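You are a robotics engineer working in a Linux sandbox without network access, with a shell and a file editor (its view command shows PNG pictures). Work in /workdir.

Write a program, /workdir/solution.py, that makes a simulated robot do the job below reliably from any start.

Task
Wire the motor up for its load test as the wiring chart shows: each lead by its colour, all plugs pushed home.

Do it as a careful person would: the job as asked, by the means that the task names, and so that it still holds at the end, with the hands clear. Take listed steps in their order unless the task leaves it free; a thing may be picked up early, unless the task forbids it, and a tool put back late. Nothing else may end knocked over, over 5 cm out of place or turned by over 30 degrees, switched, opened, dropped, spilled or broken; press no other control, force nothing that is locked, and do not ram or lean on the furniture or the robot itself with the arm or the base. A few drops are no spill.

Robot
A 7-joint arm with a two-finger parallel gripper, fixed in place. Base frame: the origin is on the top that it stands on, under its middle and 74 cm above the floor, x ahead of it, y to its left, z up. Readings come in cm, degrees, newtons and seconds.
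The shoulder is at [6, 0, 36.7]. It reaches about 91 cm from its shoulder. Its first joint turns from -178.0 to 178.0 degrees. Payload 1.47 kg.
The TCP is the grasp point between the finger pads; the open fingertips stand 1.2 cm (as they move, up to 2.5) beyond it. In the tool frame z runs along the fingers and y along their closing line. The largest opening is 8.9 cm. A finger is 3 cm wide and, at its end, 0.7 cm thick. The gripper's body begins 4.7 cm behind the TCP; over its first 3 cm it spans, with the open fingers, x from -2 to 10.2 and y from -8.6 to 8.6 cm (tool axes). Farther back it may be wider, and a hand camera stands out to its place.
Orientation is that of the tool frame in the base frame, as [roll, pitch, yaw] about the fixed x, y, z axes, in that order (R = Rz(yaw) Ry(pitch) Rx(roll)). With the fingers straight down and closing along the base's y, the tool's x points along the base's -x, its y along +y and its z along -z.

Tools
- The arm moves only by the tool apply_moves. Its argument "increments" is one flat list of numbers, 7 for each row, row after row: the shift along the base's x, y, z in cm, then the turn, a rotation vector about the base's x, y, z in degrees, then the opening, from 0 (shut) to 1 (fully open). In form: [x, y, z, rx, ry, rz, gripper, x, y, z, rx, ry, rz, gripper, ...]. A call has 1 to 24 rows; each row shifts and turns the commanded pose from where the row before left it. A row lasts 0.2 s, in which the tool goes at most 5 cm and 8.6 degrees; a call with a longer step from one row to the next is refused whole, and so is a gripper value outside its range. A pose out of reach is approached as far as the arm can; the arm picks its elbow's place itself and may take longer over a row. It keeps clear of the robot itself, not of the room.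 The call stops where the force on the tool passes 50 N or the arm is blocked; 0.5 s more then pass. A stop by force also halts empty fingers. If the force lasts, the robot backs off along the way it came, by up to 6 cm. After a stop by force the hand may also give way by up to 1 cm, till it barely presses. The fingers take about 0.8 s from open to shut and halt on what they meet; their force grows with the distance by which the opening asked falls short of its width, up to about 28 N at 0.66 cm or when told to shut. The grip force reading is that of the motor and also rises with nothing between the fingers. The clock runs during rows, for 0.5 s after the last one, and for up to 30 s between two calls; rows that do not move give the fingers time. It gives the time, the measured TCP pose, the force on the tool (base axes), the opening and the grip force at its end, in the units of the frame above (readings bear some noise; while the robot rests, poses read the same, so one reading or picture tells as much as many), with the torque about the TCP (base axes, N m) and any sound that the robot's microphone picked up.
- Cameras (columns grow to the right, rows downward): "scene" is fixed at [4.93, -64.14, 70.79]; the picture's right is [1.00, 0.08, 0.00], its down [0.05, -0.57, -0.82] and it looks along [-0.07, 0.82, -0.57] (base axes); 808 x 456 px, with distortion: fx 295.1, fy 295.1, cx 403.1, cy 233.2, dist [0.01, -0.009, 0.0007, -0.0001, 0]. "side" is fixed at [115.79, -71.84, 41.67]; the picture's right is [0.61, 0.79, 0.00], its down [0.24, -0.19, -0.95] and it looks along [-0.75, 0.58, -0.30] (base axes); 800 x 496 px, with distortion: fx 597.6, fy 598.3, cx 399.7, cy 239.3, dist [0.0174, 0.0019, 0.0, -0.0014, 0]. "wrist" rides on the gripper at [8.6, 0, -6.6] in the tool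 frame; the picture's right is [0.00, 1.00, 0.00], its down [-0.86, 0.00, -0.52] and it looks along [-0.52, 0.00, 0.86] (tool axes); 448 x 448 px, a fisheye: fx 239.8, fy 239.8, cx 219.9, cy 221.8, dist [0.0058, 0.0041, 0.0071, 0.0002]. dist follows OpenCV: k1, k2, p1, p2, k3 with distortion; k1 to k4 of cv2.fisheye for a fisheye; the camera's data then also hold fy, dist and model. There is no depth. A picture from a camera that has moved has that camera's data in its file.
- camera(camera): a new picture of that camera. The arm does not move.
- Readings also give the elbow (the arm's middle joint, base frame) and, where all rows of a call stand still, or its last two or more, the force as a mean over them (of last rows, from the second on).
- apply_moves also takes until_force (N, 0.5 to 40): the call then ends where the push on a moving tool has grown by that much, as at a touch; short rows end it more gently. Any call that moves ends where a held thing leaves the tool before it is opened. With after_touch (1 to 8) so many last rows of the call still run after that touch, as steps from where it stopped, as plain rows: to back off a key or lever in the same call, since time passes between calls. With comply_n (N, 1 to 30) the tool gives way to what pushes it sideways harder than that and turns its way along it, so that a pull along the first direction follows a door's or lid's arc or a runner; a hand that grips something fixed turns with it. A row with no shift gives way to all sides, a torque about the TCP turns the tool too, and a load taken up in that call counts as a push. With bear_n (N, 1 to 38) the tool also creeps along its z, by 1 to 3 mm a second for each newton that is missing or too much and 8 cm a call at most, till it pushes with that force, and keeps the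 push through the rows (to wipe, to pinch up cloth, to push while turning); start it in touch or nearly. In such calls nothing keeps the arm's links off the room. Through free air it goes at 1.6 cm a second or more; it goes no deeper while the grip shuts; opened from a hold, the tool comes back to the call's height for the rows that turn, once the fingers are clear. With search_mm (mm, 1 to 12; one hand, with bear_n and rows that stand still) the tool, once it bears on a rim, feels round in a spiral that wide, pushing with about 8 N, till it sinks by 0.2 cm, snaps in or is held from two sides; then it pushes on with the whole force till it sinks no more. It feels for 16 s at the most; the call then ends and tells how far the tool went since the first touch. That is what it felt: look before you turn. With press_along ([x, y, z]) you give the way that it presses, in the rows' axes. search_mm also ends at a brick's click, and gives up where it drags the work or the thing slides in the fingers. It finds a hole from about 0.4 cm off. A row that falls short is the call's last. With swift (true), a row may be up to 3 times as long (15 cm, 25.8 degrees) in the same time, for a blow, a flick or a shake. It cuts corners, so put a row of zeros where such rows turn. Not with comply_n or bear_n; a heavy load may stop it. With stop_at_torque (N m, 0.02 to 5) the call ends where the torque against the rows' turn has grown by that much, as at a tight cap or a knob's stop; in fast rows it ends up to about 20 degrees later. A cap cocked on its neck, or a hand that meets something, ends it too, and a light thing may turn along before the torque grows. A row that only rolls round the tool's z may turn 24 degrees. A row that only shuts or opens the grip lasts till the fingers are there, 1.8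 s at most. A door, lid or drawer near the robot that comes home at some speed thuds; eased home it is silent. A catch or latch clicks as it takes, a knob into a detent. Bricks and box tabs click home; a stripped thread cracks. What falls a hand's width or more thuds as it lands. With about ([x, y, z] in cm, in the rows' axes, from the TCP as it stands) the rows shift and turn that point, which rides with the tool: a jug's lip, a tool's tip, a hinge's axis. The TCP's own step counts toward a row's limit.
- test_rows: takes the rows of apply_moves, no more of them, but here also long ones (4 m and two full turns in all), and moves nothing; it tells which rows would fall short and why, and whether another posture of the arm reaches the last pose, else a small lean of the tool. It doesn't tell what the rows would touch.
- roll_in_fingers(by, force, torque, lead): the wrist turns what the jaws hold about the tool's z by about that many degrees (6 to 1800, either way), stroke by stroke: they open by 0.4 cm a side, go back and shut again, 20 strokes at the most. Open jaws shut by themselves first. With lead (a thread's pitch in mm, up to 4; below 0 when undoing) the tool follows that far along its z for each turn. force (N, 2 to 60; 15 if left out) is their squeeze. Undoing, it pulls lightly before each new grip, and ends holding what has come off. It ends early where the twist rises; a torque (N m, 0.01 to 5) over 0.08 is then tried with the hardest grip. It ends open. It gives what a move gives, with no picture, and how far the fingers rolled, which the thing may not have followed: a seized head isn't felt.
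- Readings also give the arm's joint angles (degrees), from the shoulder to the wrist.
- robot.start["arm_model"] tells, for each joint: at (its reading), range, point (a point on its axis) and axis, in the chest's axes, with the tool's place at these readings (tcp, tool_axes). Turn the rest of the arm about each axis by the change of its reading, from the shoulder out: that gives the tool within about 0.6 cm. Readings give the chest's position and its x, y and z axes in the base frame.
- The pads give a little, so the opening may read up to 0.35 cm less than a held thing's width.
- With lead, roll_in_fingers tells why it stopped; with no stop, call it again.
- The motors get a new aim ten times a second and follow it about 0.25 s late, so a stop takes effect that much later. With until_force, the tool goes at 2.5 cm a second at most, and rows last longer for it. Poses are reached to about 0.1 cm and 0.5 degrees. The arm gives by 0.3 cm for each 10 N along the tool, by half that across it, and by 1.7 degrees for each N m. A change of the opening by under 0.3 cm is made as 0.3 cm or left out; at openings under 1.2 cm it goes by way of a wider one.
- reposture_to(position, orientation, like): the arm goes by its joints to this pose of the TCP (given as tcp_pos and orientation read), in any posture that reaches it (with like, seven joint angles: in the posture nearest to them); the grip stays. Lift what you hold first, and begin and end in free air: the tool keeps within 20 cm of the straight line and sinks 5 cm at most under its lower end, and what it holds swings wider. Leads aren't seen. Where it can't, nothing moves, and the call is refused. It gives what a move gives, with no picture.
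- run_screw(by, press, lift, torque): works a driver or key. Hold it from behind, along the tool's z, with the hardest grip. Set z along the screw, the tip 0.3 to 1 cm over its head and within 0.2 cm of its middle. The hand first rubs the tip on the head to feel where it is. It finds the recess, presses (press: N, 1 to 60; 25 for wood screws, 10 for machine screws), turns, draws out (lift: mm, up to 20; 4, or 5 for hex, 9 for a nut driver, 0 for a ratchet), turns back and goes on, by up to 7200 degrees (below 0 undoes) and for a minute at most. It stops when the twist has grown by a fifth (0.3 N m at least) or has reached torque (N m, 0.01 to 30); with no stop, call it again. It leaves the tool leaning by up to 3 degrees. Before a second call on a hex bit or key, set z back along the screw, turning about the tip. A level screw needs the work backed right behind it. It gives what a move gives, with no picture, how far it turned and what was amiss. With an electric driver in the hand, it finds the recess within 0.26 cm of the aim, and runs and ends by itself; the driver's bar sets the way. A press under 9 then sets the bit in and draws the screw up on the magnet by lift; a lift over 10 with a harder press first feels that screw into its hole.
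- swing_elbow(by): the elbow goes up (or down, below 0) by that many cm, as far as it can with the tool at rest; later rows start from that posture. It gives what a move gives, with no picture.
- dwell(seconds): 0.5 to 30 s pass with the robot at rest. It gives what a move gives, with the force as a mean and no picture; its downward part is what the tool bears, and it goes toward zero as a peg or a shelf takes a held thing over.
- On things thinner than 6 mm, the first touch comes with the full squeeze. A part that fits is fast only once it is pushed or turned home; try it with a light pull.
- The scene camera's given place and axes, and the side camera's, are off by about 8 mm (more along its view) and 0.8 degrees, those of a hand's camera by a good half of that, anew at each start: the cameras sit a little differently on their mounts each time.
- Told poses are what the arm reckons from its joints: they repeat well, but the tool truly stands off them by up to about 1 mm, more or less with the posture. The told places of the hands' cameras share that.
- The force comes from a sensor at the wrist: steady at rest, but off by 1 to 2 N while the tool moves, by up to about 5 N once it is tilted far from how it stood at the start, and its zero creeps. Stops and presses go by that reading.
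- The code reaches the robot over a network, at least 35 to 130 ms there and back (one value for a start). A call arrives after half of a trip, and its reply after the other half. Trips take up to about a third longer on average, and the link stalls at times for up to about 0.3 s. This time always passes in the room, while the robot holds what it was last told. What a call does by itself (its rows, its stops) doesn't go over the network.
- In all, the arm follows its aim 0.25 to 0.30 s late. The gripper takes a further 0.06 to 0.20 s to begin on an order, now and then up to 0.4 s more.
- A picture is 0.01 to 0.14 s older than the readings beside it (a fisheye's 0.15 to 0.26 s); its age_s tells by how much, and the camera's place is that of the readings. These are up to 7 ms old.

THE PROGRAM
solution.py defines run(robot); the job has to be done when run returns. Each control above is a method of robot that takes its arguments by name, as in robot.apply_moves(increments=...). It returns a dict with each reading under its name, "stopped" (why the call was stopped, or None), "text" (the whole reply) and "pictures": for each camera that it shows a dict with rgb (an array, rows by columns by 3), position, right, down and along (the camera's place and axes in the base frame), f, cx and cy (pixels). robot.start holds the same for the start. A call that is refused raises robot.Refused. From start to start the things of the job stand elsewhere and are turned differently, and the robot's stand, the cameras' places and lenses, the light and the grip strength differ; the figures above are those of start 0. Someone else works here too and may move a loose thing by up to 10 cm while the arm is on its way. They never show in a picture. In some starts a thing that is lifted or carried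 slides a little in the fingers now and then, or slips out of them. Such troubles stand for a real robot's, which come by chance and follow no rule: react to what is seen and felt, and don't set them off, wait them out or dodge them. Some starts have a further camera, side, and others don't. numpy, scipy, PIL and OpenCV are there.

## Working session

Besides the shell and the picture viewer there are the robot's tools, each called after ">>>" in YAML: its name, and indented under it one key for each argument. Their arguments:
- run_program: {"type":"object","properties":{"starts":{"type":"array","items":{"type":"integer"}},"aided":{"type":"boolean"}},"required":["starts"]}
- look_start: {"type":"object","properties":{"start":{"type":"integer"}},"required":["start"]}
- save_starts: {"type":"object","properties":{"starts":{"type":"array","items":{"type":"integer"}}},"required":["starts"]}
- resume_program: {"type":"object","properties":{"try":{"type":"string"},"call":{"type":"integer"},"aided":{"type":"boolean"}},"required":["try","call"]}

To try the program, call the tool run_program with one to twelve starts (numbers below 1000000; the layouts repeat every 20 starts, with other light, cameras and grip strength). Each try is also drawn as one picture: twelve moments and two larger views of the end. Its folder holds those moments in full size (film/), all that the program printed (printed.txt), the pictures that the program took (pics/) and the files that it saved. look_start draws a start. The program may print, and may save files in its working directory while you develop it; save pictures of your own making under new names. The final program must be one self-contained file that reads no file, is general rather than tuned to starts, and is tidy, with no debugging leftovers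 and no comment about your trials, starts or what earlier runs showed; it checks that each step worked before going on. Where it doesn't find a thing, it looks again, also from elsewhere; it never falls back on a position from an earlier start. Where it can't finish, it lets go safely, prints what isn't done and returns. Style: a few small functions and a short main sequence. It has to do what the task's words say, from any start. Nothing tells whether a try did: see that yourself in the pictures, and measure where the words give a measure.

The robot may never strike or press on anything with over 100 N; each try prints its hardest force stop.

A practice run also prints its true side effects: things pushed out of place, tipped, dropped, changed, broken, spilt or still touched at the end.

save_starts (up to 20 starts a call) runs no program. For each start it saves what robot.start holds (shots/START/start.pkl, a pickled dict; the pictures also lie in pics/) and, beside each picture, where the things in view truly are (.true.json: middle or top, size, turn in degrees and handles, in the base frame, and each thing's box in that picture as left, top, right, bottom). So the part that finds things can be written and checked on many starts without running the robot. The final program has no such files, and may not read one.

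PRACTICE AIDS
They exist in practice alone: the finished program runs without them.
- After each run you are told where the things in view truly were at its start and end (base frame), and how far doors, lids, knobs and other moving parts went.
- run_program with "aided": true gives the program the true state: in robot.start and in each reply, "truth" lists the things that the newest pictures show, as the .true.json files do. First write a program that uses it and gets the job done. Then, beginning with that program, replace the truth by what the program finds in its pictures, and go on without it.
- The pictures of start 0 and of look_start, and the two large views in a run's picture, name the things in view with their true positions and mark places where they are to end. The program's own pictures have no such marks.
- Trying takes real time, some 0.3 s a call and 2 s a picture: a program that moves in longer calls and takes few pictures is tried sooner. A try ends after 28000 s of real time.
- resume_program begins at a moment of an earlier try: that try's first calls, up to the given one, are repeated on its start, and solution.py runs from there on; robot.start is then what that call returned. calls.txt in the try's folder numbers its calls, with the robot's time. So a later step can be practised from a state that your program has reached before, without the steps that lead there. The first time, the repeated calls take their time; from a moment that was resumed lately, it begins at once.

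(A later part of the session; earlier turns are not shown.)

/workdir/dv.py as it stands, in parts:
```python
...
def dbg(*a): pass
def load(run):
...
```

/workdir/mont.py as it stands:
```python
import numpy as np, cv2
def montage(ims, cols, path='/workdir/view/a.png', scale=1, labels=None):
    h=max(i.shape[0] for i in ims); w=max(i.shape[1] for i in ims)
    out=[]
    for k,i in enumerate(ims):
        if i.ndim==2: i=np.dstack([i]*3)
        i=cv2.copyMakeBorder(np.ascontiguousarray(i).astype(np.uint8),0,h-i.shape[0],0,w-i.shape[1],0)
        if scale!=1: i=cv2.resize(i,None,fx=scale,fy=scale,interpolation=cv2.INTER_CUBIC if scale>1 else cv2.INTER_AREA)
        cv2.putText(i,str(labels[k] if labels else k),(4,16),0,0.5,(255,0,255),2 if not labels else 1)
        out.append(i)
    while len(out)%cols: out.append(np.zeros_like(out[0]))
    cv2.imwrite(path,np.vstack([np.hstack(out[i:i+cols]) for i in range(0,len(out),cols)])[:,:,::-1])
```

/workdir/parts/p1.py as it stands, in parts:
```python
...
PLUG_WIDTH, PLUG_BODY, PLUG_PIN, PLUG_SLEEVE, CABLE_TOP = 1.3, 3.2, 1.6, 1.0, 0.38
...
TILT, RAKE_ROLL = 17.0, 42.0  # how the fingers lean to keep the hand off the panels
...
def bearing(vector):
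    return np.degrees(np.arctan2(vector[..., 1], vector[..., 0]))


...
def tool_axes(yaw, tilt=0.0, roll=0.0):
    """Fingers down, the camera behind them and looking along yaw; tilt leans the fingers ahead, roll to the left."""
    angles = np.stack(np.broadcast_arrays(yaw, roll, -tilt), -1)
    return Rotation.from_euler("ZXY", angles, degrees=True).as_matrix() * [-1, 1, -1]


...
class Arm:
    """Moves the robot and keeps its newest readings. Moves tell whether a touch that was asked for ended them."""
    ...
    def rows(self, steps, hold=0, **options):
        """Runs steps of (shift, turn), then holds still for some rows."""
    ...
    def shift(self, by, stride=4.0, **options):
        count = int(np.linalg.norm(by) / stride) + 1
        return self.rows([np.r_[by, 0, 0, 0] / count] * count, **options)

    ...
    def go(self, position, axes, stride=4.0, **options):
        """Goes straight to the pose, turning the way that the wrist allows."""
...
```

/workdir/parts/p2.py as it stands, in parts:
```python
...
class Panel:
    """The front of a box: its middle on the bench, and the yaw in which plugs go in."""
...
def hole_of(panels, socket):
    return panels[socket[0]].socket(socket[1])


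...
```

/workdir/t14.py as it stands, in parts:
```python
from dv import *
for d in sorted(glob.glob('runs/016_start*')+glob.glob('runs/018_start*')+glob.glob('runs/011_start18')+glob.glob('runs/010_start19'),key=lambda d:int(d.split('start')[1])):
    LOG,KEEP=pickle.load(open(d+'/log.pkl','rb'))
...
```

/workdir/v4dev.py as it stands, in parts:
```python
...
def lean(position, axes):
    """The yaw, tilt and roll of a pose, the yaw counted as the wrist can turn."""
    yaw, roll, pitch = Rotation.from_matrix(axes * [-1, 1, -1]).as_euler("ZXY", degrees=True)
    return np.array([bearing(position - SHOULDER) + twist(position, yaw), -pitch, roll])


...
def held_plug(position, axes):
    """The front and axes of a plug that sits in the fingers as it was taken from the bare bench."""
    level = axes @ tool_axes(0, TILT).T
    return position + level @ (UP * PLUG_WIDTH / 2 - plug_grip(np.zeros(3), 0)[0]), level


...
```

```bash
cd /workdir && cat > pk.py <<'E'
import sys,re,glob
least=int(sys.argv[2]) if len(sys.argv)>2 else 1
for d in sorted(glob.glob(f'/workdir/runs/{sys.argv[1]}_start*')):
    cur=None;recs=[]
    for l in open(d+'/dbg.txt'):
        w=l.split()
        if 'GRIP' in l: cur={'h':' '.join(w[:6]).replace('GRIP ','').replace('plug_in ',''),'p':[]}; recs.append(cur)
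        elif cur is None: continue
        elif ' gap ' in l: cur['h']+=' gap '+w[-1]
        elif 'fit insert' in l: cur['h']+=' '+l[l.index('['  ,2):].strip()
        elif 'poke' in l: cur['p'].append(f'{w[6]}@{float(w[4]):.0f}'+('S' if w[2]=='True' else ''))
    for r in recs:
        if len(r['p'])>least: print(d[-10:],r['h'],' | ',' '.join(r['p']))
E
python pk.py 019 1; grep -B14 -A1 "GRIP None" runs/019_start7/dbg.txt | cut -c1-120; python - <<'E'
import glob,re,numpy as np
v=[]
for f in glob.glob('/workdir/runs/019_start*/dbg.txt'):
    for l in open(f):
        if 'fit plugs_in' in l:
            a=[float(x) for x in re.findall(r'-?\d+\.\d+',l)]
            if a[5]<0.4: v.append((a[0],a[5]))
v=np.array(v); print(len(v),np.percentile(v[:,0],[0,.2,1,5,50,95,100]))
E
```

```text
19_start18 [334] yellow ('meter', 'OUT') gap 1.31 [0.0, 0.11, 0.0, 0.0, -2.19] 0.02  |  1.33@29 0.39@18 0.36@19 2.03@23S
19_start18 [590] blue ('motor', 'N') gap 1.31 [0.0, 0.12, -0.38, 0.0, -3.14] 0.01  |  1.04@29 0.23@29 0.26@13 0.27@13 1.84@18S
19_start19 [467] yellow ('meter', 'OUT') gap 1.33 [0.0, 0.09, -0.0, -0.0, -4.11] 0.04  |  1.0@31 1.01@29 0.96@29 0.42@21 1.01@28 0.48@23 1.12@30 0.46@20 0.61@26
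019_start2 [267] red ('meter', 'IN') gap 1.32 [0.0, 0.12, 0.14, 0.0, -1.1] 0.02  |  1.17@29 1.79@22S
019_start3 [354] yellow ('meter', 'OUT') gap 1.84 [-0.0, 0.11, 0.22, 0.0, 0.95] 0.07  |  0.34@17 0.34@17 0.33@17 1.94@16S
019_start6 [139] red ('supply', 'L') gap 1.32 [0.0, 0.11, -0.01, 0.0, 5.96] 0.01  |  0.07@14 1.66@19S
019_start6 [818] green ('motor', 'E') gap 1.32 [0.0, 0.11, -0.1, 0.0, -0.86] 0.02  |  1.19@29 1.97@25S
019_start7 [250] yellow ('motor', 'L') gap 1.33 [0.0, 0.05, 0.07, -0.0, 0.04] 0.02  |  1.29@29 1.62@17S
019_start7 [370] yellow ('meter', 'OUT') gap 1.33 [0.0, 0.05, 0.04, -0.0, 1.01] 0.01  |  1.14@29 1.69@18S
019_start7 [452] blue ('motor', 'N') gap 1.33 [0.0, 0.08, 0.09, -0.0, 0.81] 0.02  |  1.05@28 1.59@12S
[512]   fit plugs_in_sockets yellow [-0.1, -0.0, -0.0, 0.18, -0.02] 0.02
[512]   fit plugs_in_sockets yellow [-0.09, 0.03, -0.0, 0.05, -0.03] 0.02
[512] GRIP green plug_in ('supply', 'E') cost 0.54 [23.61, -16.93, 2.93] [182.16, 17.0, 0.0] n 6
[517]   fit aim green [-0.26, -0.11, 0.0, -4.04, 0.0] 0.02
[520]   gap 1.33
[526]   fit insert green [0.0, 0.06, -0.13, -0.0, -0.55] 0.02
[536]   poke True F 9.07 d 1.31
[548]   fit plugs_in_sockets blue [-0.1, 0.02, -0.0, 0.24, -0.02] 0.02
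[548]   fit plugs_in_sockets blue [-0.24, -0.0, -0.0, 0.66, -0.02] 0.03
[548]   fit plugs_in_sockets green [-0.39, 0.03, 0.0, -0.93, -0.03] 0.04
[548]   fit plugs_in_sockets red [-0.09, 0.03, 0.0, -0.52, -0.0] 0.01
[548]   fit plugs_in_sockets red [-0.13, -0.02, 0.0, -0.63, 0.01] 0.01
[548]   fit plugs_in_sockets yellow [-0.13, -0.0, -0.0, -0.06, -0.01] 0.02
[548]   fit plugs_in_sockets yellow [-0.09, 0.02, -0.0, 0.21, -0.02] 0.02
[548] GRIP None unplug ('supply', 'E') cost 0 [26.33, 0.17, 6.46] [89.9, 17.0, 7.0] n 7
[554]   gap 1.33
835 [-1.96    -0.31652 -0.24    -0.17    -0.08     0.       0.05   ]
```

```bash
cd /workdir && ls runs/020_start12/pics | head -20 && python - <<'E'
import glob,cv2
from mont import *
f=sorted(glob.glob('/workdir/runs/020_start12/pics/*.png'))
w=[cv2.imread(x)[:,:,::-1] for x in f if 'wrist' in x][-2:]
s=[cv2.imread(x)[:,:,::-1] for x in f if 'scene' in x][-2:]
montage(w+[cv2.resize(s[0][130:354,480:704],None,fx=2,fy=2)],3)
E
```

```text
562_wrist.json
562_wrist.png
563_scene.json
563_scene.png
565_wrist.json
565_wrist.png
566_scene.json
566_scene.png
```

View /workdir/view/a.png

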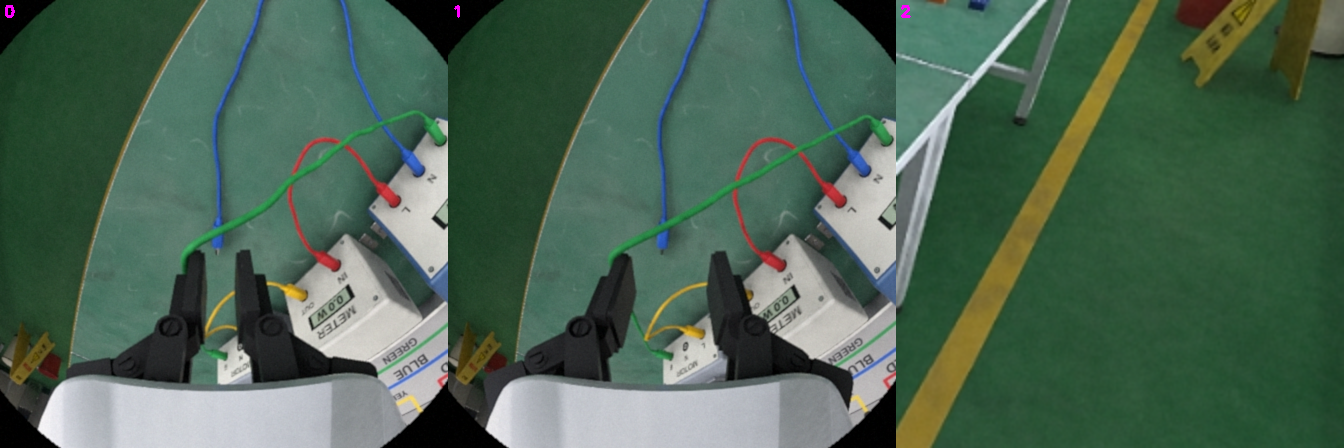

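```bash
cd /workdir && cat > push.py <<'E'
import sys
from dv import *
LOG,KEEP,panels,pics=load(sys.argv[1]); fr=panels['meter'].axes
for n,name,k,r in LOG:
    if int(sys.argv[2])<=n<=int(sys.argv[3]) and 'tcp_pos' in r:
        tcp=np.array(r['tcp_pos']); ax=Rotation.from_euler('xyz',r['orientation'],degrees=True).as_matrix()
        if 'about' in k:
            hole=prev+k['about']; F=r['mean force']-rest; M=r['ft_torque']-rt-np.cross(hole+.4*fr[:,0]-tcp,F)/100
            f,l=held_plug(tcp,ax); tip=(f+l[:,0]*1.6-hole)@fr
            print(n,'tip',tip.round(2),'lean',(lean(tcp,ax)-[panels['meter'].yaw,0,0]).round(1),'F',(F@fr).round(1),'M',(M@fr).round(2),r.get('heard',''))
        elif 'mean force' in r: rest=np.array(r['mean force']); rt=np.array(r['ft_torque']); print(n,'--')
        prev=tcp
E
grep -A6 "^\[250\] GRIP" runs/019_start7/dbg.txt | tail -2;  python push.py 019_start7 264 300; grep -A6 "^\[467\] GRIP" runs/019_start19/dbg.txt | tail -3; python push.py 019_start19 482 503
```

```text
[299]   poke True F 17.17 d 1.62
[311]   fit plugs_in_sockets red [-0.1, 0.03, 0.0, -0.31, -0.0] 0.01
266 --
267 tip [-0.19 -0.06 -0.08] lean [ 0.  17.1 -0.3] F [0.1 0.1 0.1] M [-0.03  0.02 -0.01] 
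268 tip [-0.07 -0.08 -0.1 ] lean [ 0.  16.9 -0.2] F [-2.5  1.3  0.5] M [-0.05 -0.03 -0.03] 
269 tip [0.32 0.01 0.  ] lean [-0.5 16.9 -0.2] F [-2.5  2.1  1.3] M [-0.02  0.09  0.01] 
270 tip [ 0.41  0.02 -0.02] lean [-0.5 16.  -0.1] F [-4.2  0.8 -0.6] M [-0.05  0.04 -0.01] 
271 tip [ 0.79  0.02 -0.01] lean [-0.6 15.8 -0.1] F [-3.8  1.5  0.3] M [-0.07  0.06 -0.01] 
272 tip [ 0.79  0.03 -0.02] lean [-0.8 15.4  0. ] F [-6.3  1.8  1. ] M [-0.04  0.06  0.02] 
273 tip [ 0.8   0.02 -0.02] lean [-0.7 14.7 -0.1] F [-9.8  1.   0.7] M [-0.04  0.01  0.  ] 
274 tip [ 0.8   0.02 -0.02] lean [-1.  14.3 -0.3] F [-12.4   0.3   0.5] M [-0.02  0.    0.02] 
275 tip [ 0.79  0.02 -0.02] lean [-1.2 14.  -0.4] F [-15.   -0.1  -0.1] M [-0.02 -0.03  0.03] 
276 tip [ 0.81  0.02 -0.02] lean [-0.9 14.2 -0.2] F [-17.6   0.5   0.1] M [-0.06  0.03 -0.02] 
277 tip [ 0.85  0.03 -0.05] lean [-1.  13.8 -0.5] F [-19.7   0.6   0. ] M [-0.06 -0.06  0.02] 
278 tip [ 0.85  0.01 -0.05] lean [-1.2 13.7 -0.3] F [-23.6   1.8   0.5] M [-0.03 -0.06  0.03] 
279 tip [ 0.87  0.02 -0.04] lean [-1.1 14.  -0.2] F [-26.5   1.4   0. ] M [-0.06 -0.04  0.01] 
280 tip [ 1.13  0.   -0.02] lean [-1.1 14.7 -0.3] F [-26.6   0.8   0.9] M [ 0.03 -0.07  0.06] 
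281 tip [ 1.2   0.02 -0.03] lean [-0.7 14.6 -0.3] F [-28.6   0.7  -0.2] M [-0.01 -0.03  0.03] 
284 --
285 tip [-0.17 -0.    0.21] lean [-0.3 17.3 -0.2] F [ 0.1 -0.  -0.4] M [ 0.02 -0.03  0.  ] 
286 tip [0.09 0.03 0.19] lean [-0.3 17.1 -0.2] F [-1.4  0.  -0.7] M [ 0.03 -0.01  0.01] 
287 tip [0.42 0.03 0.07] lean [-0.2 17.1 -0.1] F [-2.3  1.  -1.7] M [ 0.06 -0.02  0.01] 
288 tip [0.49 0.02 0.07] lean [ 0.2 17.3 -0.2] F [-4.1  1.1 -0.4] M [ 0.   -0.02 -0.  ] 
289 tip [0.6  0.04 0.08] lean [ 0.  17.3 -0.3] F [-6.3  1.3 -0.3] M [0.02 0.   0.01] 
290 tip [0.98 0.02 0.07] lean [-0.  17.3 -0.4] F [-5.   0.4 -1.2] M [-0.02 -0.01 -0.01] 
291 tip [1.03 0.03 0.07] lean [-0.2 17.1 -0.4] F [-7.5  0.6 -1.1] M [-0.01 -0.03 -0.02] 
292 tip [1.11 0.04 0.05] lean [-0.7 17.3 -0.6] F [-9.9  1.5  0.7] M [-0.03  0.02 -0.04] 
293 tip [1.16 0.04 0.06] lean [-0.8 16.9 -0.3] F [-12.5   0.9  -0.5] M [-0.04  0.01  0.  ] 
294 tip [1.2  0.03 0.06] lean [-0.9 16.9 -0.3] F [-14.8   1.    0.9] M [-0.02 -0.03  0.01] 
295 tip [1.23 0.03 0.07] lean [-1.  16.6 -0.2] F [-17.6   1.4   0. ] M [ 0.   -0.06  0.04] 
296 tip [1.63 0.04 0.05] lean [-0.8 17.  -0.3] F [-16.    0.3  -0.4] M [-0.03 -0.04  0.03] snap
297 tip [1.62 0.06 0.05] lean [-0.4 17.6 -0.4] F [-10.2  -2.5  -2.8] M [-0.01  0.01  0.01] 
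298 tip [1.63 0.05 0.06] lean [-0.1 18.  -0.4] F [-6.7 -1.1 -0.6] M [-0.06  0.05 -0.01] 
299 tip [1.62 0.06 0.06] lean [ 0.2 17.8 -0.6] F [-4.1 -1.1  0.1] M [ 0.03 -0.    0.  ] 
300 --
[497]   poke False F 30.79 d 1.0
[513]   poke False F 28.74 d 1.01
[529]   poke False F 28.85 d 0.96
483 --
484 tip [-0.23 -0.04  0.12] lean [-0.1 17.2  0. ] F [ 0.2  0.  -0.1] M [ 0.01  0.01 -0.  ] 
485 tip [ 0.07 -0.03  0.1 ] lean [-0.1 17.2  0. ] F [ 0.1 -0.1 -0.1] M [0.02 0.04 0.  ] 
486 tip [ 0.36 -0.07  0.18] lean [-0.1 16.3 -0.2] F [-0.6 -0.8 -0. ] M [ 0.04  0.06 -0.01] 
487 tip [ 0.54 -0.15  0.14] lean [ 0.2 15.7  0.1] F [-3.2 -1.4 -0.3] M [0.03 0.02 0.01] 
488 tip [ 0.54 -0.16  0.14] lean [-0.  15.5  0.1] F [-5.8 -1.5 -0.7] M [ 0.02  0.03 -0.  ] 
489 tip [ 0.61 -0.15  0.13] lean [ 0. 15.  0.] F [-9.2  0.3  0.7] M [ 0.   -0.04 -0.03] 
490 tip [ 0.64 -0.15  0.12] lean [-0.4 14.9  0. ] F [-11.8   0.3   0.9] M [ 0.04  0.02 -0.02] 
491 tip [ 0.67 -0.16  0.1 ] lean [-0.8 14.5  0. ] F [-15.9   0.4  -1.2] M [ 0.04 -0.03 -0.01] 
492 tip [ 0.7  -0.16  0.1 ] lean [-1.1 14.6  0.1] F [-17.7   1.   -0. ] M [ 0.02 -0.02 -0.02] 
493 tip [ 0.73 -0.17  0.11] lean [-1.4 14.6 -0.3] F [-21.1   0.6  -0.4] M [ 0.04 -0.02 -0.03] 
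494 tip [ 0.75 -0.18  0.1 ] lean [-1.9 14.4  0. ] F [-25.1   1.   -0.6] M [ 0.02 -0.05 -0.04] 
495 tip [ 0.76 -0.18  0.12] lean [-2.6 14.6 -0.2] F [-27.6   0.5   0.2] M [ 0.04 -0.04 -0.01] 
496 tip [ 0.89 -0.18  0.13] lean [-2.8 14.6 -0.3] F [-30.4   0.4  -0.4] M [ 0.05 -0.14 -0.01] 
499 --
500 tip [-0.22 -0.04  0.31] lean [-0.1 17.   0.1] F [-0.  0. -0.] M [-0.   -0.02 -0.  ] 
501 tip [ 0.06 -0.06  0.33] lean [-0.1 17.   0.1] F [-0.1 -0.2  0.1] M [0.02 0.01 0.01] 
502 tip [ 0.37 -0.05  0.32] lean [-0.1 17.   0.1] F [-0.  0. -0.] M [ 0.01 -0.   -0.  ] 
503 tip [ 0.46 -0.11  0.28] lean [-0.4 16.7 -0.1] F [-2.5 -1.  -1.2] M [-0.    0.02 -0.  ] 
```

```bash
cd /workdir
python - <<'E'
import pickle
LOG,KEEP=pickle.load(open('/workdir/runs/019_start7/log.pkl','rb'))
open('/workdir/parts/probe5.py','w').write('''
PANELS=%r
def press(arm, hole, ahead, pin, gain, deep, side):
    arm.rows([], hold=3)
    start, rest, rest_torque = arm.position, np.array(arm.reply["mean force"]), np.array(arm.reply["ft_torque"])
    force, moment, arm.heard, depth, top = np.zeros(3), np.zeros(3), "", -1, 0
    for _ in range(24):
        push = -force @ ahead
        top = max(top, push)
        step = (-push / 26 if "snap" in arm.heard else 0.3) * ahead + side * (force + push * ahead)
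        turn = np.clip(gain * (moment - (moment @ ahead) * ahead), -1.5, 1.5) * (depth > deep)
        arm.rows([np.r_[step, turn]], hold=2, about=(hole - arm.position).tolist())
        force = arm.reply["mean force"] - rest
        moment = arm.reply["ft_torque"] - rest_torque - np.cross(hole + 0.4 * ahead - arm.position, force) / 100
        depth = (arm.position + arm.axes @ pin - hole) @ ahead
        if "snap" in arm.heard:
            if -force @ ahead < 5:
                break
        elif -force @ ahead > np.interp(depth, (0.15, 0.6), (9, 28)) or depth > PLUG_PIN + 0.8:
            break
    ok, tilt = "snap" in arm.heard, lean(arm.position, arm.axes)[1]
    arm.shift(-(depth + 1.6) * ahead, stride=0.5)
    return ok, top, depth, tilt
def run(robot):
    arm = Arm(robot); arm.grip = 0
    panels = {n: Panel(n, *v) for n, v in PANELS.items()}
    hole, frame = hole_of(panels, SOCKET), panels[SOCKET[0]].axes; ahead = frame[:, 0]
    front, level = held_plug(arm.position, arm.axes)
    pin = (front + level @ [PLUG_PIN, -LEFT, -RISE] - arm.position) @ arm.axes
    rng, out = np.random.default_rng(1), []
    for rep in range(REPS):
        off, yaw, pitch = rng.uniform(-.1, .1, 2), rng.uniform(-1.5, 1.5), (0, -3, 3, -5, 5)[rep %% 5]
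        line = f"{pitch:2d} {yaw:4.1f} {off.round(2)}"
        for c in CONTROLLERS:
            axes = tool_axes(bearing(ahead) + yaw, TILT + pitch)
            arm.go(hole + frame @ [-0.5, *off] - axes @ pin, axes)
            ok, top, depth, tilt = press(arm, hole, ahead, pin, *c)
            line += f" | {'S' if ok else '-'} {top:2.0f} d{depth:.1f} t{tilt:.0f}"
        out.append(line)
        open('res.txt', 'w').write('\\n'.join(out) + '\\n')
SOCKET, LEFT, RISE, REPS = ('motor', 'L'), 0.03, 0.05, 15
CONTROLLERS = ((8, -9, .03), (0, 0, .03), (8, .7, .03), (20, .7, .03), (8, .7, .06))
''' % {k:[float(x) for x in v] for k,v in KEEP['panels'].items()})
E
cat parts/p1.py parts/p2.py parts/probe5.py > solution.py
```

```text
(no output)
```

>>> resume_program:
  try: "019_start7"
  call: 266
  aided: true

```text
start 7: the program ran to its end; ended at 2556 s after 1648 calls; force stops 0; side effects: lt yellow lead b is still touched; picture: runs/021_start7/film.png
truly, at the start (base frame, cm): red test lead middle [41.3, -4.3, 0.3]; red test plug middle [27.0, -8.7, 0.7], turned -148.0 degrees; red test plug middle [55.5, 0.1, 0.7], turned 156.0 degrees; yellow test lead middle [61.0, -4.9, 0.3]; yellow test plug middle [46.2, -6.9, 0.7], turned -136.0 degrees; yellow test plug middle [75.7, -2.9, 0.7], turned 175.0 degrees; blue test lead middle [55.1, -13.0, 0.3]; blue test plug middle [25.7, -12.7, 0.7], turned -175.0 degrees; blue test plug middle [84.5, -13.3, 0.7], turned 161.0 degrees; green test lead middle [40.3, -18.3, 0.3]; green test plug middle [6.7, -14.2, 0.7], turned -153.0 degrees; green test plug middle [74.0, -22.3, 0.7], turned -163.0 degrees
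truly, at the end (base frame, cm): red test lead middle [40.3, -7.7, 1.1]; red test plug middle [25.5, -9.5, 0.7], turned 99.0 degrees; red test plug middle [55.2, -8.0, 0.7], turned -90.0 degrees; yellow test lead middle [58.7, -7.4, 3.5]; yellow test plug middle [45.4, -7.4, 0.7], turned -51.0 degrees; yellow test plug middle [64.0, 0.3, 2.9], turned 92.0 degrees; blue test lead middle [55.1, -13.0, 0.3]; blue test plug middle [25.7, -12.7, 0.7], turned -175.0 degrees; blue test plug middle [84.5, -13.3, 0.7], turned 177.0 degrees; green test lead middle [47.2, -17.4, 0.4]; green test plug middle [22.3, -16.8, 0.7], turned 71.0 degrees; green test plug middle [74.0, -22.3, 0.7], turned 13.0 degrees
```

```bash
cd /workdir && cat runs/021_start7/res.txt
```

```text
 0 -1.1 [0.   0.09] | S 23 d1.5 t18 | S 28 d1.9 t17 | S 14 d1.9 t17 | S 20 d2.0 t15 | S 26 d2.2 t17
-3 -0.2 [ 0.09 -0.04] | S 15 d2.2 t19 | - 28 d1.7 t12 | - 25 d2.2 t16 | - 28 d2.0 t13 | - 25 d2.1 t11
 3  0.1 [ 0.07 -0.02] | - 26 d2.2 t15 | - 26 d2.2 t18 | - 26 d2.2 t18 | - 27 d2.2 t20 | - 26 d2.3 t21
-5  0.1 [-0.09  0.05] | - 27 d2.3 t21 | - 26 d2.1 t10 | - 26 d2.2 t14 | - 27 d2.2 t17 | - 26 d2.2 t18
 5 -0.6 [-0.03  0.06] | - 26 d2.3 t22 | - 25 d2.2 t20 | - 26 d2.3 t22 | - 26 d2.3 t22 | - 28 d2.3 t21
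 0 -0.3 [-0.01 -0.07] | - 26 d2.3 t23 | - 27 d2.2 t15 | - 25 d2.3 t18 | - 26 d2.3 t23 | - 26 d2.3 t24
-3  0.8 [-0.06 -0.05] | - 26 d2.2 t10 | - 27 d2.2 t12 | - 26 d2.3 t19 | - 28 d2.3 t23 | - 27 d2.2 t14
 3  1.4 [-0.04 -0.  ] | - 25 d2.2 t16 | - 26 d2.2 t18 | - 26 d2.2 t16 | - 25 d2.3 t24 | - 25 d2.3 t24
-5  0.1 [0.09 0.04] | - 26 d2.2 t18 | - 28 d2.1 t10 | - 28 d2.3 t25 | - 26 d2.2 t10 | - 26 d2.2 t14
 5  1.4 [-0.04 -0.07] | - 27 d2.3 t25 | - 27 d2.2 t20 | - 26 d2.2 t21 | - 27 d2.3 t26 | - 25 d2.3 t22
 0  0.4 [ 0.   -0.08] | - 28 d2.3 t24 | - 26 d2.2 t15 | - 26 d2.2 t16 | - 26 d2.3 t25 | - 28 d2.3 t22
-3  1.3 [0.06 0.02] | - 28 d2.3 t23 | - 27 d2.2 t12 | - 26 d2.2 t13 | - 25 d2.3 t27 | - 26 d2.2 t15
 3 -0.1 [-0.09  0.01] | - 26 d2.2 t18 | - 26 d2.2 t18 | - 26 d2.2 t17 | - 25 d2.2 t13 | - 26 d2.3 t21
-5  1.1 [-0.09  0.03] | - 26 d2.2 t15 | - 27 d2.2 t10 | - 26 d2.2 t17 | - 26 d2.3 t26 | - 27 d2.2 t15
 5  1.0 [ 0.02 -0.05] | - 25 d2.3 t26 | - 26 d2.2 t20 | - 26 d2.3 t24 | - 26 d2.2 t17 | - 28 d2.3 t23
```

```bash
cd /workdir && python - <<'E'
s=open('/workdir/parts/probe5.py').read()
s=s.replace("elif -force @ ahead > np.interp(depth, (0.15, 0.6), (9, 28)) or depth > PLUG_PIN + 0.8:","elif -force @ ahead > np.interp(depth, (0.15, 0.6), (9, 17)) or depth > 1.02:")
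s=s.replace("    ok, tilt =","    top = -force @ ahead\n    ok, tilt =").replace("'S' if ok else '-'","'S' if ok else '+' if depth > 1.02 else '-'")
open('/workdir/parts/probe5.py','w').write(s)
import glob,numpy as np
v=np.array([[float(l.split()[4]),float(l.split()[6])] for f in glob.glob('/workdir/runs/019_start*/dbg.txt') for l in open(f) if 'poke True' in l])
print(len(v),np.percentile(v,[0,10,50,75,90,95,100],axis=0).T.round(2))
E
cat parts/p1.py parts/p2.py parts/probe5.py > solution.py
```

```text
99 [[ 9.07 13.06 16.01 18.64 21.73 24.83 27.09]
 [ 1.31  1.48  1.6   1.67  1.77  1.83  2.03]]
```

>>> resume_program:
  try: "019_start7"
  call: 266
  aided: true

```text
start 7: the program ran to its end; ended at 1389 s after 729 calls; force stops 0; side effects: lt yellow lead b is still touched; picture: runs/022_start7/film.png
truly, at the start (base frame, cm): red test lead middle [41.3, -4.3, 0.3]; red test plug middle [27.0, -8.7, 0.7], turned -148.0 degrees; red test plug middle [55.5, 0.1, 0.7], turned 156.0 degrees; yellow test lead middle [61.0, -4.9, 0.3]; yellow test plug middle [46.2, -6.9, 0.7], turned -136.0 degrees; yellow test plug middle [75.7, -2.9, 0.7], turned 175.0 degrees; blue test lead middle [55.1, -13.0, 0.3]; blue test plug middle [25.7, -12.7, 0.7], turned -175.0 degrees; blue test plug middle [84.5, -13.3, 0.7], turned 161.0 degrees; green test lead middle [40.3, -18.3, 0.3]; green test plug middle [6.7, -14.2, 0.7], turned -153.0 degrees; green test plug middle [74.0, -22.3, 0.7], turned -163.0 degrees
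truly, at the end (base frame, cm): red test lead middle [40.3, -7.4, 1.2]; red test plug middle [25.5, -9.5, 0.7], turned 99.0 degrees; red test plug middle [54.9, -8.2, 0.7], turned -98.0 degrees; yellow test lead middle [58.8, -7.6, 1.5]; yellow test plug middle [45.2, -7.3, 0.7], turned -143.0 degrees; yellow test plug middle [64.0, 0.3, 3.9], turned 115.0 degrees; blue test lead middle [55.1, -13.0, 0.3]; blue test plug middle [25.7, -12.7, 0.7], turned -174.0 degrees; blue test plug middle [84.5, -13.3, 0.7], turned 177.0 degrees; green test lead middle [47.2, -17.3, 0.4]; green test plug middle [22.3, -16.8, 0.7], turned 69.0 degrees; green test plug middle [74.0, -22.3, 0.7], turned 13.0 degrees
```

```bash
cd /workdir && cat runs/022_start7/res.txt
```

```text
 0 -1.1 [0.   0.09] | S  3 d1.4 t18 | - 19 d0.9 t16 | - 18 d0.9 t16 | - 12 d-0.2 t16 | - 20 d0.8 t15
-3 -0.2 [ 0.09 -0.04] | - 11 d-0.2 t14 | - 15 d0.4 t13 | - 14 d0.4 t13 | - 13 d0.4 t13 | - 15 d0.5 t13
 3  0.1 [ 0.07 -0.02] | S  5 d1.4 t20 | S  3 d1.4 t20 | S  4 d1.4 t19 | - 18 d1.0 t17 | + 15 d1.0 t21
-5  0.1 [-0.09  0.05] | - 12 d-0.1 t12 | - 13 d0.3 t11 | - 11 d-0.2 t11 | - 13 d0.3 t11 | - 13 d0.3 t11
 5 -0.6 [-0.03  0.06] | S  5 d1.4 t21 | - 18 d1.0 t21 | - 17 d1.0 t23 | + 15 d1.0 t22 | - 19 d1.0 t19
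 0 -0.3 [-0.01 -0.07] | - 10 d-0.1 t16 | - 12 d-0.2 t16 | - 11 d-0.1 t16 | - 11 d-0.1 t16 | - 11 d-0.1 t16
-3  0.8 [-0.06 -0.05] | - 11 d-0.1 t12 | - 11 d-0.1 t13 | - 11 d-0.2 t13 | - 12 d-0.1 t13 | - 10 d-0.1 t13
 3  1.4 [-0.04 -0.  ] | - 11 d-0.2 t21 | - 11 d-0.2 t19 | - 11 d-0.2 t19 | - 11 d-0.2 t19 | - 11 d-0.2 t19
-5  0.1 [0.09 0.04] | - 11 d-0.1 t10 | - 11 d0.3 t11 | - 14 d0.3 t11 | - 14 d0.3 t11 | - 11 d0.3 t11
 5  1.4 [-0.04 -0.07] | - 11 d-0.2 t21 | - 11 d-0.1 t21 | - 12 d-0.2 t21 | - 11 d-0.1 t21 | - 11 d-0.2 t21
 0  0.4 [ 0.   -0.08] | - 12 d-0.1 t14 | - 11 d-0.1 t16 | - 11 d-0.1 t16 | - 10 d-0.1 t16 | - 11 d-0.1 t16
-3  1.3 [0.06 0.02] | - 11 d-0.1 t14 | - 10 d-0.1 t13 | - 11 d-0.1 t13 | - 11 d-0.1 t13 | - 12 d-0.1 t13
 3 -0.1 [-0.09  0.01] | - 12 d-0.2 t20 | - 11 d-0.1 t19 | - 11 d-0.1 t19 | - 12 d-0.1 t19 | - 11 d-0.1 t19
-5  1.1 [-0.09  0.03] | - 11 d-0.1 t10 | - 10 d-0.1 t11 | - 10 d-0.1 t11 | - 11 d-0.1 t11 | - 11 d-0.1 t11
 5  1.0 [ 0.02 -0.05] | - 12 d-0.1 t20 | - 11 d-0.1 t21 | -  9 d-0.1 t21 | - 11 d-0.2 t21 | - 12 d-0.2 t21
```

```bash
cd /workdir && cat > t16.py <<'E'
from dv import *
import re
rows=[]
for d in sorted(glob.glob('runs/018_start*')+glob.glob('runs/019_start*')):
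    LOG,KEEP=pickle.load(open(d+'/log.pkl','rb')); panels={n:Panel(n,*v) for n,v in KEEP['panels'].items()}; fr=panels['meter'].axes
    for l in open(d+'/dbg.txt'):
        if 'fit insert' in l or 'held [' in l:
            n=int(l[1:l.index(']')]); a=[float(x) for x in re.findall(r'-?\d+\.\d+',l)]
            left,up,pitch=(a[1],a[2],a[4]) if 'fit' in l else a[:3]
            tr=[];snap=False
            for m,name,k,r in LOG[n:]:
                if 'tcp_pos' not in r: continue
                tcp=np.array(r['tcp_pos']); ax=Rotation.from_euler('xyz',r['orientation'],degrees=True).as_matrix()
                if 'about' in k:
                    hole=prev+k['about']; F=r['mean force']-rest; M=r['ft_torque']-rt-np.cross(hole+.4*fr[:,0]-tcp,F)/100
                    f,lv=held_plug(tcp,ax); snap|='snap' in str(r.get('heard',''))
                    tr.append([*((f+lv[:,0]*1.6-hole)@fr),*(lean(tcp,ax)-[panels['meter'].yaw,0,0]),*(F@fr),*(M@fr)])
                elif tr or m>n+4: break
                elif 'mean force' in r: rest=np.array(r['mean force']); rt=np.array(r['ft_torque'])
                prev=tcp
            if tr:
                tr=np.array(tr); i=np.argmin(tr[:,6])
                rows.append([snap,left,up,pitch,-tr[i,6],tr[0,4],tr[i,4]-tr[0,4],tr[i,3]-tr[0,3],tr[i,1]-tr[0,1],tr[i,2]-tr[0,2],tr[i,0]])
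r=np.array(rows); np.set_printoptions(suppress=True,linewidth=150)
print('snap left up pitch Fmax tilt0 dtilt dyaw dleft dup depth',len(r))
ok=r[:,0]>0
print(r[ok].mean(0).round(2)); print(r[ok].std(0).round(2)); print(r[~ok].round(2))
print(np.corrcoef(r[ok][:,[1,2,3,4,6,7,8,9]].T).round(2))
for lo,hi in ((-9,-3),(-3,-1.5),(-1.5,0),(0,1.5),(1.5,9)):
    m=(r[:,3]>=lo)&(r[:,3]<hi); print(lo,hi,m.sum(),r[m,0].mean().round(2),r[m&ok,4].mean().round(1),r[m&ok,6].mean().round(2),r[m&ok,9].mean().round(2))
E
python t16.py
```

```text
Traceback (most recent call last):
  File "/workdir/t16.py", line 15, in <module>
    hole=prev+k['about']; F=r['mean force']-rest; M=r['ft_torque']-rt-np.cross(hole+.4*fr[:,0]-tcp,F)/100
                            ~^^^^^^^^^^^^^^
KeyError: 'mean force'
```

```bash
cd /workdir && sed -i "s/if 'about' in k:/if 'about' in k and 'mean force' in r:/" t16.py && python t16.py
```

```text
snap left up pitch Fmax tilt0 dtilt dyaw dleft dup depth 197
[ 1.    0.02  0.38  0.22 17.08 16.98 -0.82 -0.68  0.02 -0.    1.18]
[0.   0.1  1.47 1.13 3.76 0.61 1.39 0.8  0.06 0.07 0.16]
[[ 0.    0.08  0.75  0.02 29.06 17.2  -2.6  -2.59 -0.03  0.05  0.86]
 [ 0.   -0.1  -0.46  0.02  4.25 16.7  -0.4  -0.4  -0.02 -0.16  0.26]
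 [ 0.    0.   -1.53  0.03  9.07 16.9  -0.1  -1.11  0.05  0.07  0.48]
 [ 0.    0.16 -0.01 -0.03 29.04 17.   -2.6  -2.7  -0.04 -0.01  0.93]
 [ 0.    0.11  0.   -2.19 28.65 17.    0.4  -0.91  0.06 -0.1   1.25]
 [ 0.    0.12 -0.38 -3.14 28.47 17.1  -2.4  -2.76  0.05  0.05  0.92]
 [ 0.    0.09 -0.   -4.11 30.36 17.2  -2.6  -2.78 -0.14  0.01  0.89]
 [ 0.    0.12  0.14 -1.1  28.35 17.1   0.8  -3.21 -0.08  0.01  1.1 ]
 [ 0.    0.11  0.22  0.95 16.74 17.   -0.2  -1.56 -0.02 -0.02  0.3 ]
 [ 0.    0.11 -0.01  5.96 14.03 14.   -2.4  -1.14 -0.07  0.    0.01]
 [ 0.    0.11 -0.1  -0.86 28.11 17.1  -5.2   0.04  0.06 -0.03  1.08]
 [ 0.    0.05  0.07  0.04 28.59 17.1  -2.5  -0.69  0.08  0.05  1.2 ]
 [ 0.    0.05  0.04  1.01 28.92 16.9  -2.9   0.51  0.04 -0.04  1.07]
 [ 0.    0.08  0.09  0.81 28.27 17.2  -4.   -0.15  0.09 -0.05  0.96]]
[[ 1.    0.24  0.05 -0.17  0.14 -0.18 -0.09  0.1 ]
 [ 0.24  1.   -0.02 -0.15 -0.11 -0.11 -0.    0.23]
 [ 0.05 -0.02  1.   -0.03 -0.1   0.1   0.07  0.2 ]
 [-0.17 -0.15 -0.03  1.   -0.37 -0.18  0.09  0.06]
 [ 0.14 -0.11 -0.1  -0.37  1.   -0.08 -0.05  0.16]
 [-0.18 -0.11  0.1  -0.18 -0.08  1.    0.17 -0.02]
 [-0.09 -0.    0.07  0.09 -0.05  0.17  1.    0.13]
 [ 0.1   0.23  0.2   0.06  0.16 -0.02  0.13  1.  ]]
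-9 -3 2 0.0 nan nan nan
-3 -1.5 8 0.88 17.5 -0.42 -0.03
-1.5 0 38 0.92 16.3 -0.78 -0.03
0 1.5 128 0.95 17.3 -0.79 0.0
1.5 9 21 0.95 17.0 -1.16 0.03/workdir/t16.py:30: RuntimeWarning: Mean of empty slice.
  m=(r[:,3]>=lo)&(r[:,3]<hi); print(lo,hi,m.sum(),r[m,0].mean().round(2),r[m&ok,4].mean().round(1),r[m&ok,6].mean().round(2),r[m&ok,9].mean().round(2))
numpy/_core/_methods.py:144: RuntimeWarning: invalid value encountered in scalar divide
  ret = ret.dtype.type(ret / rcount)
```

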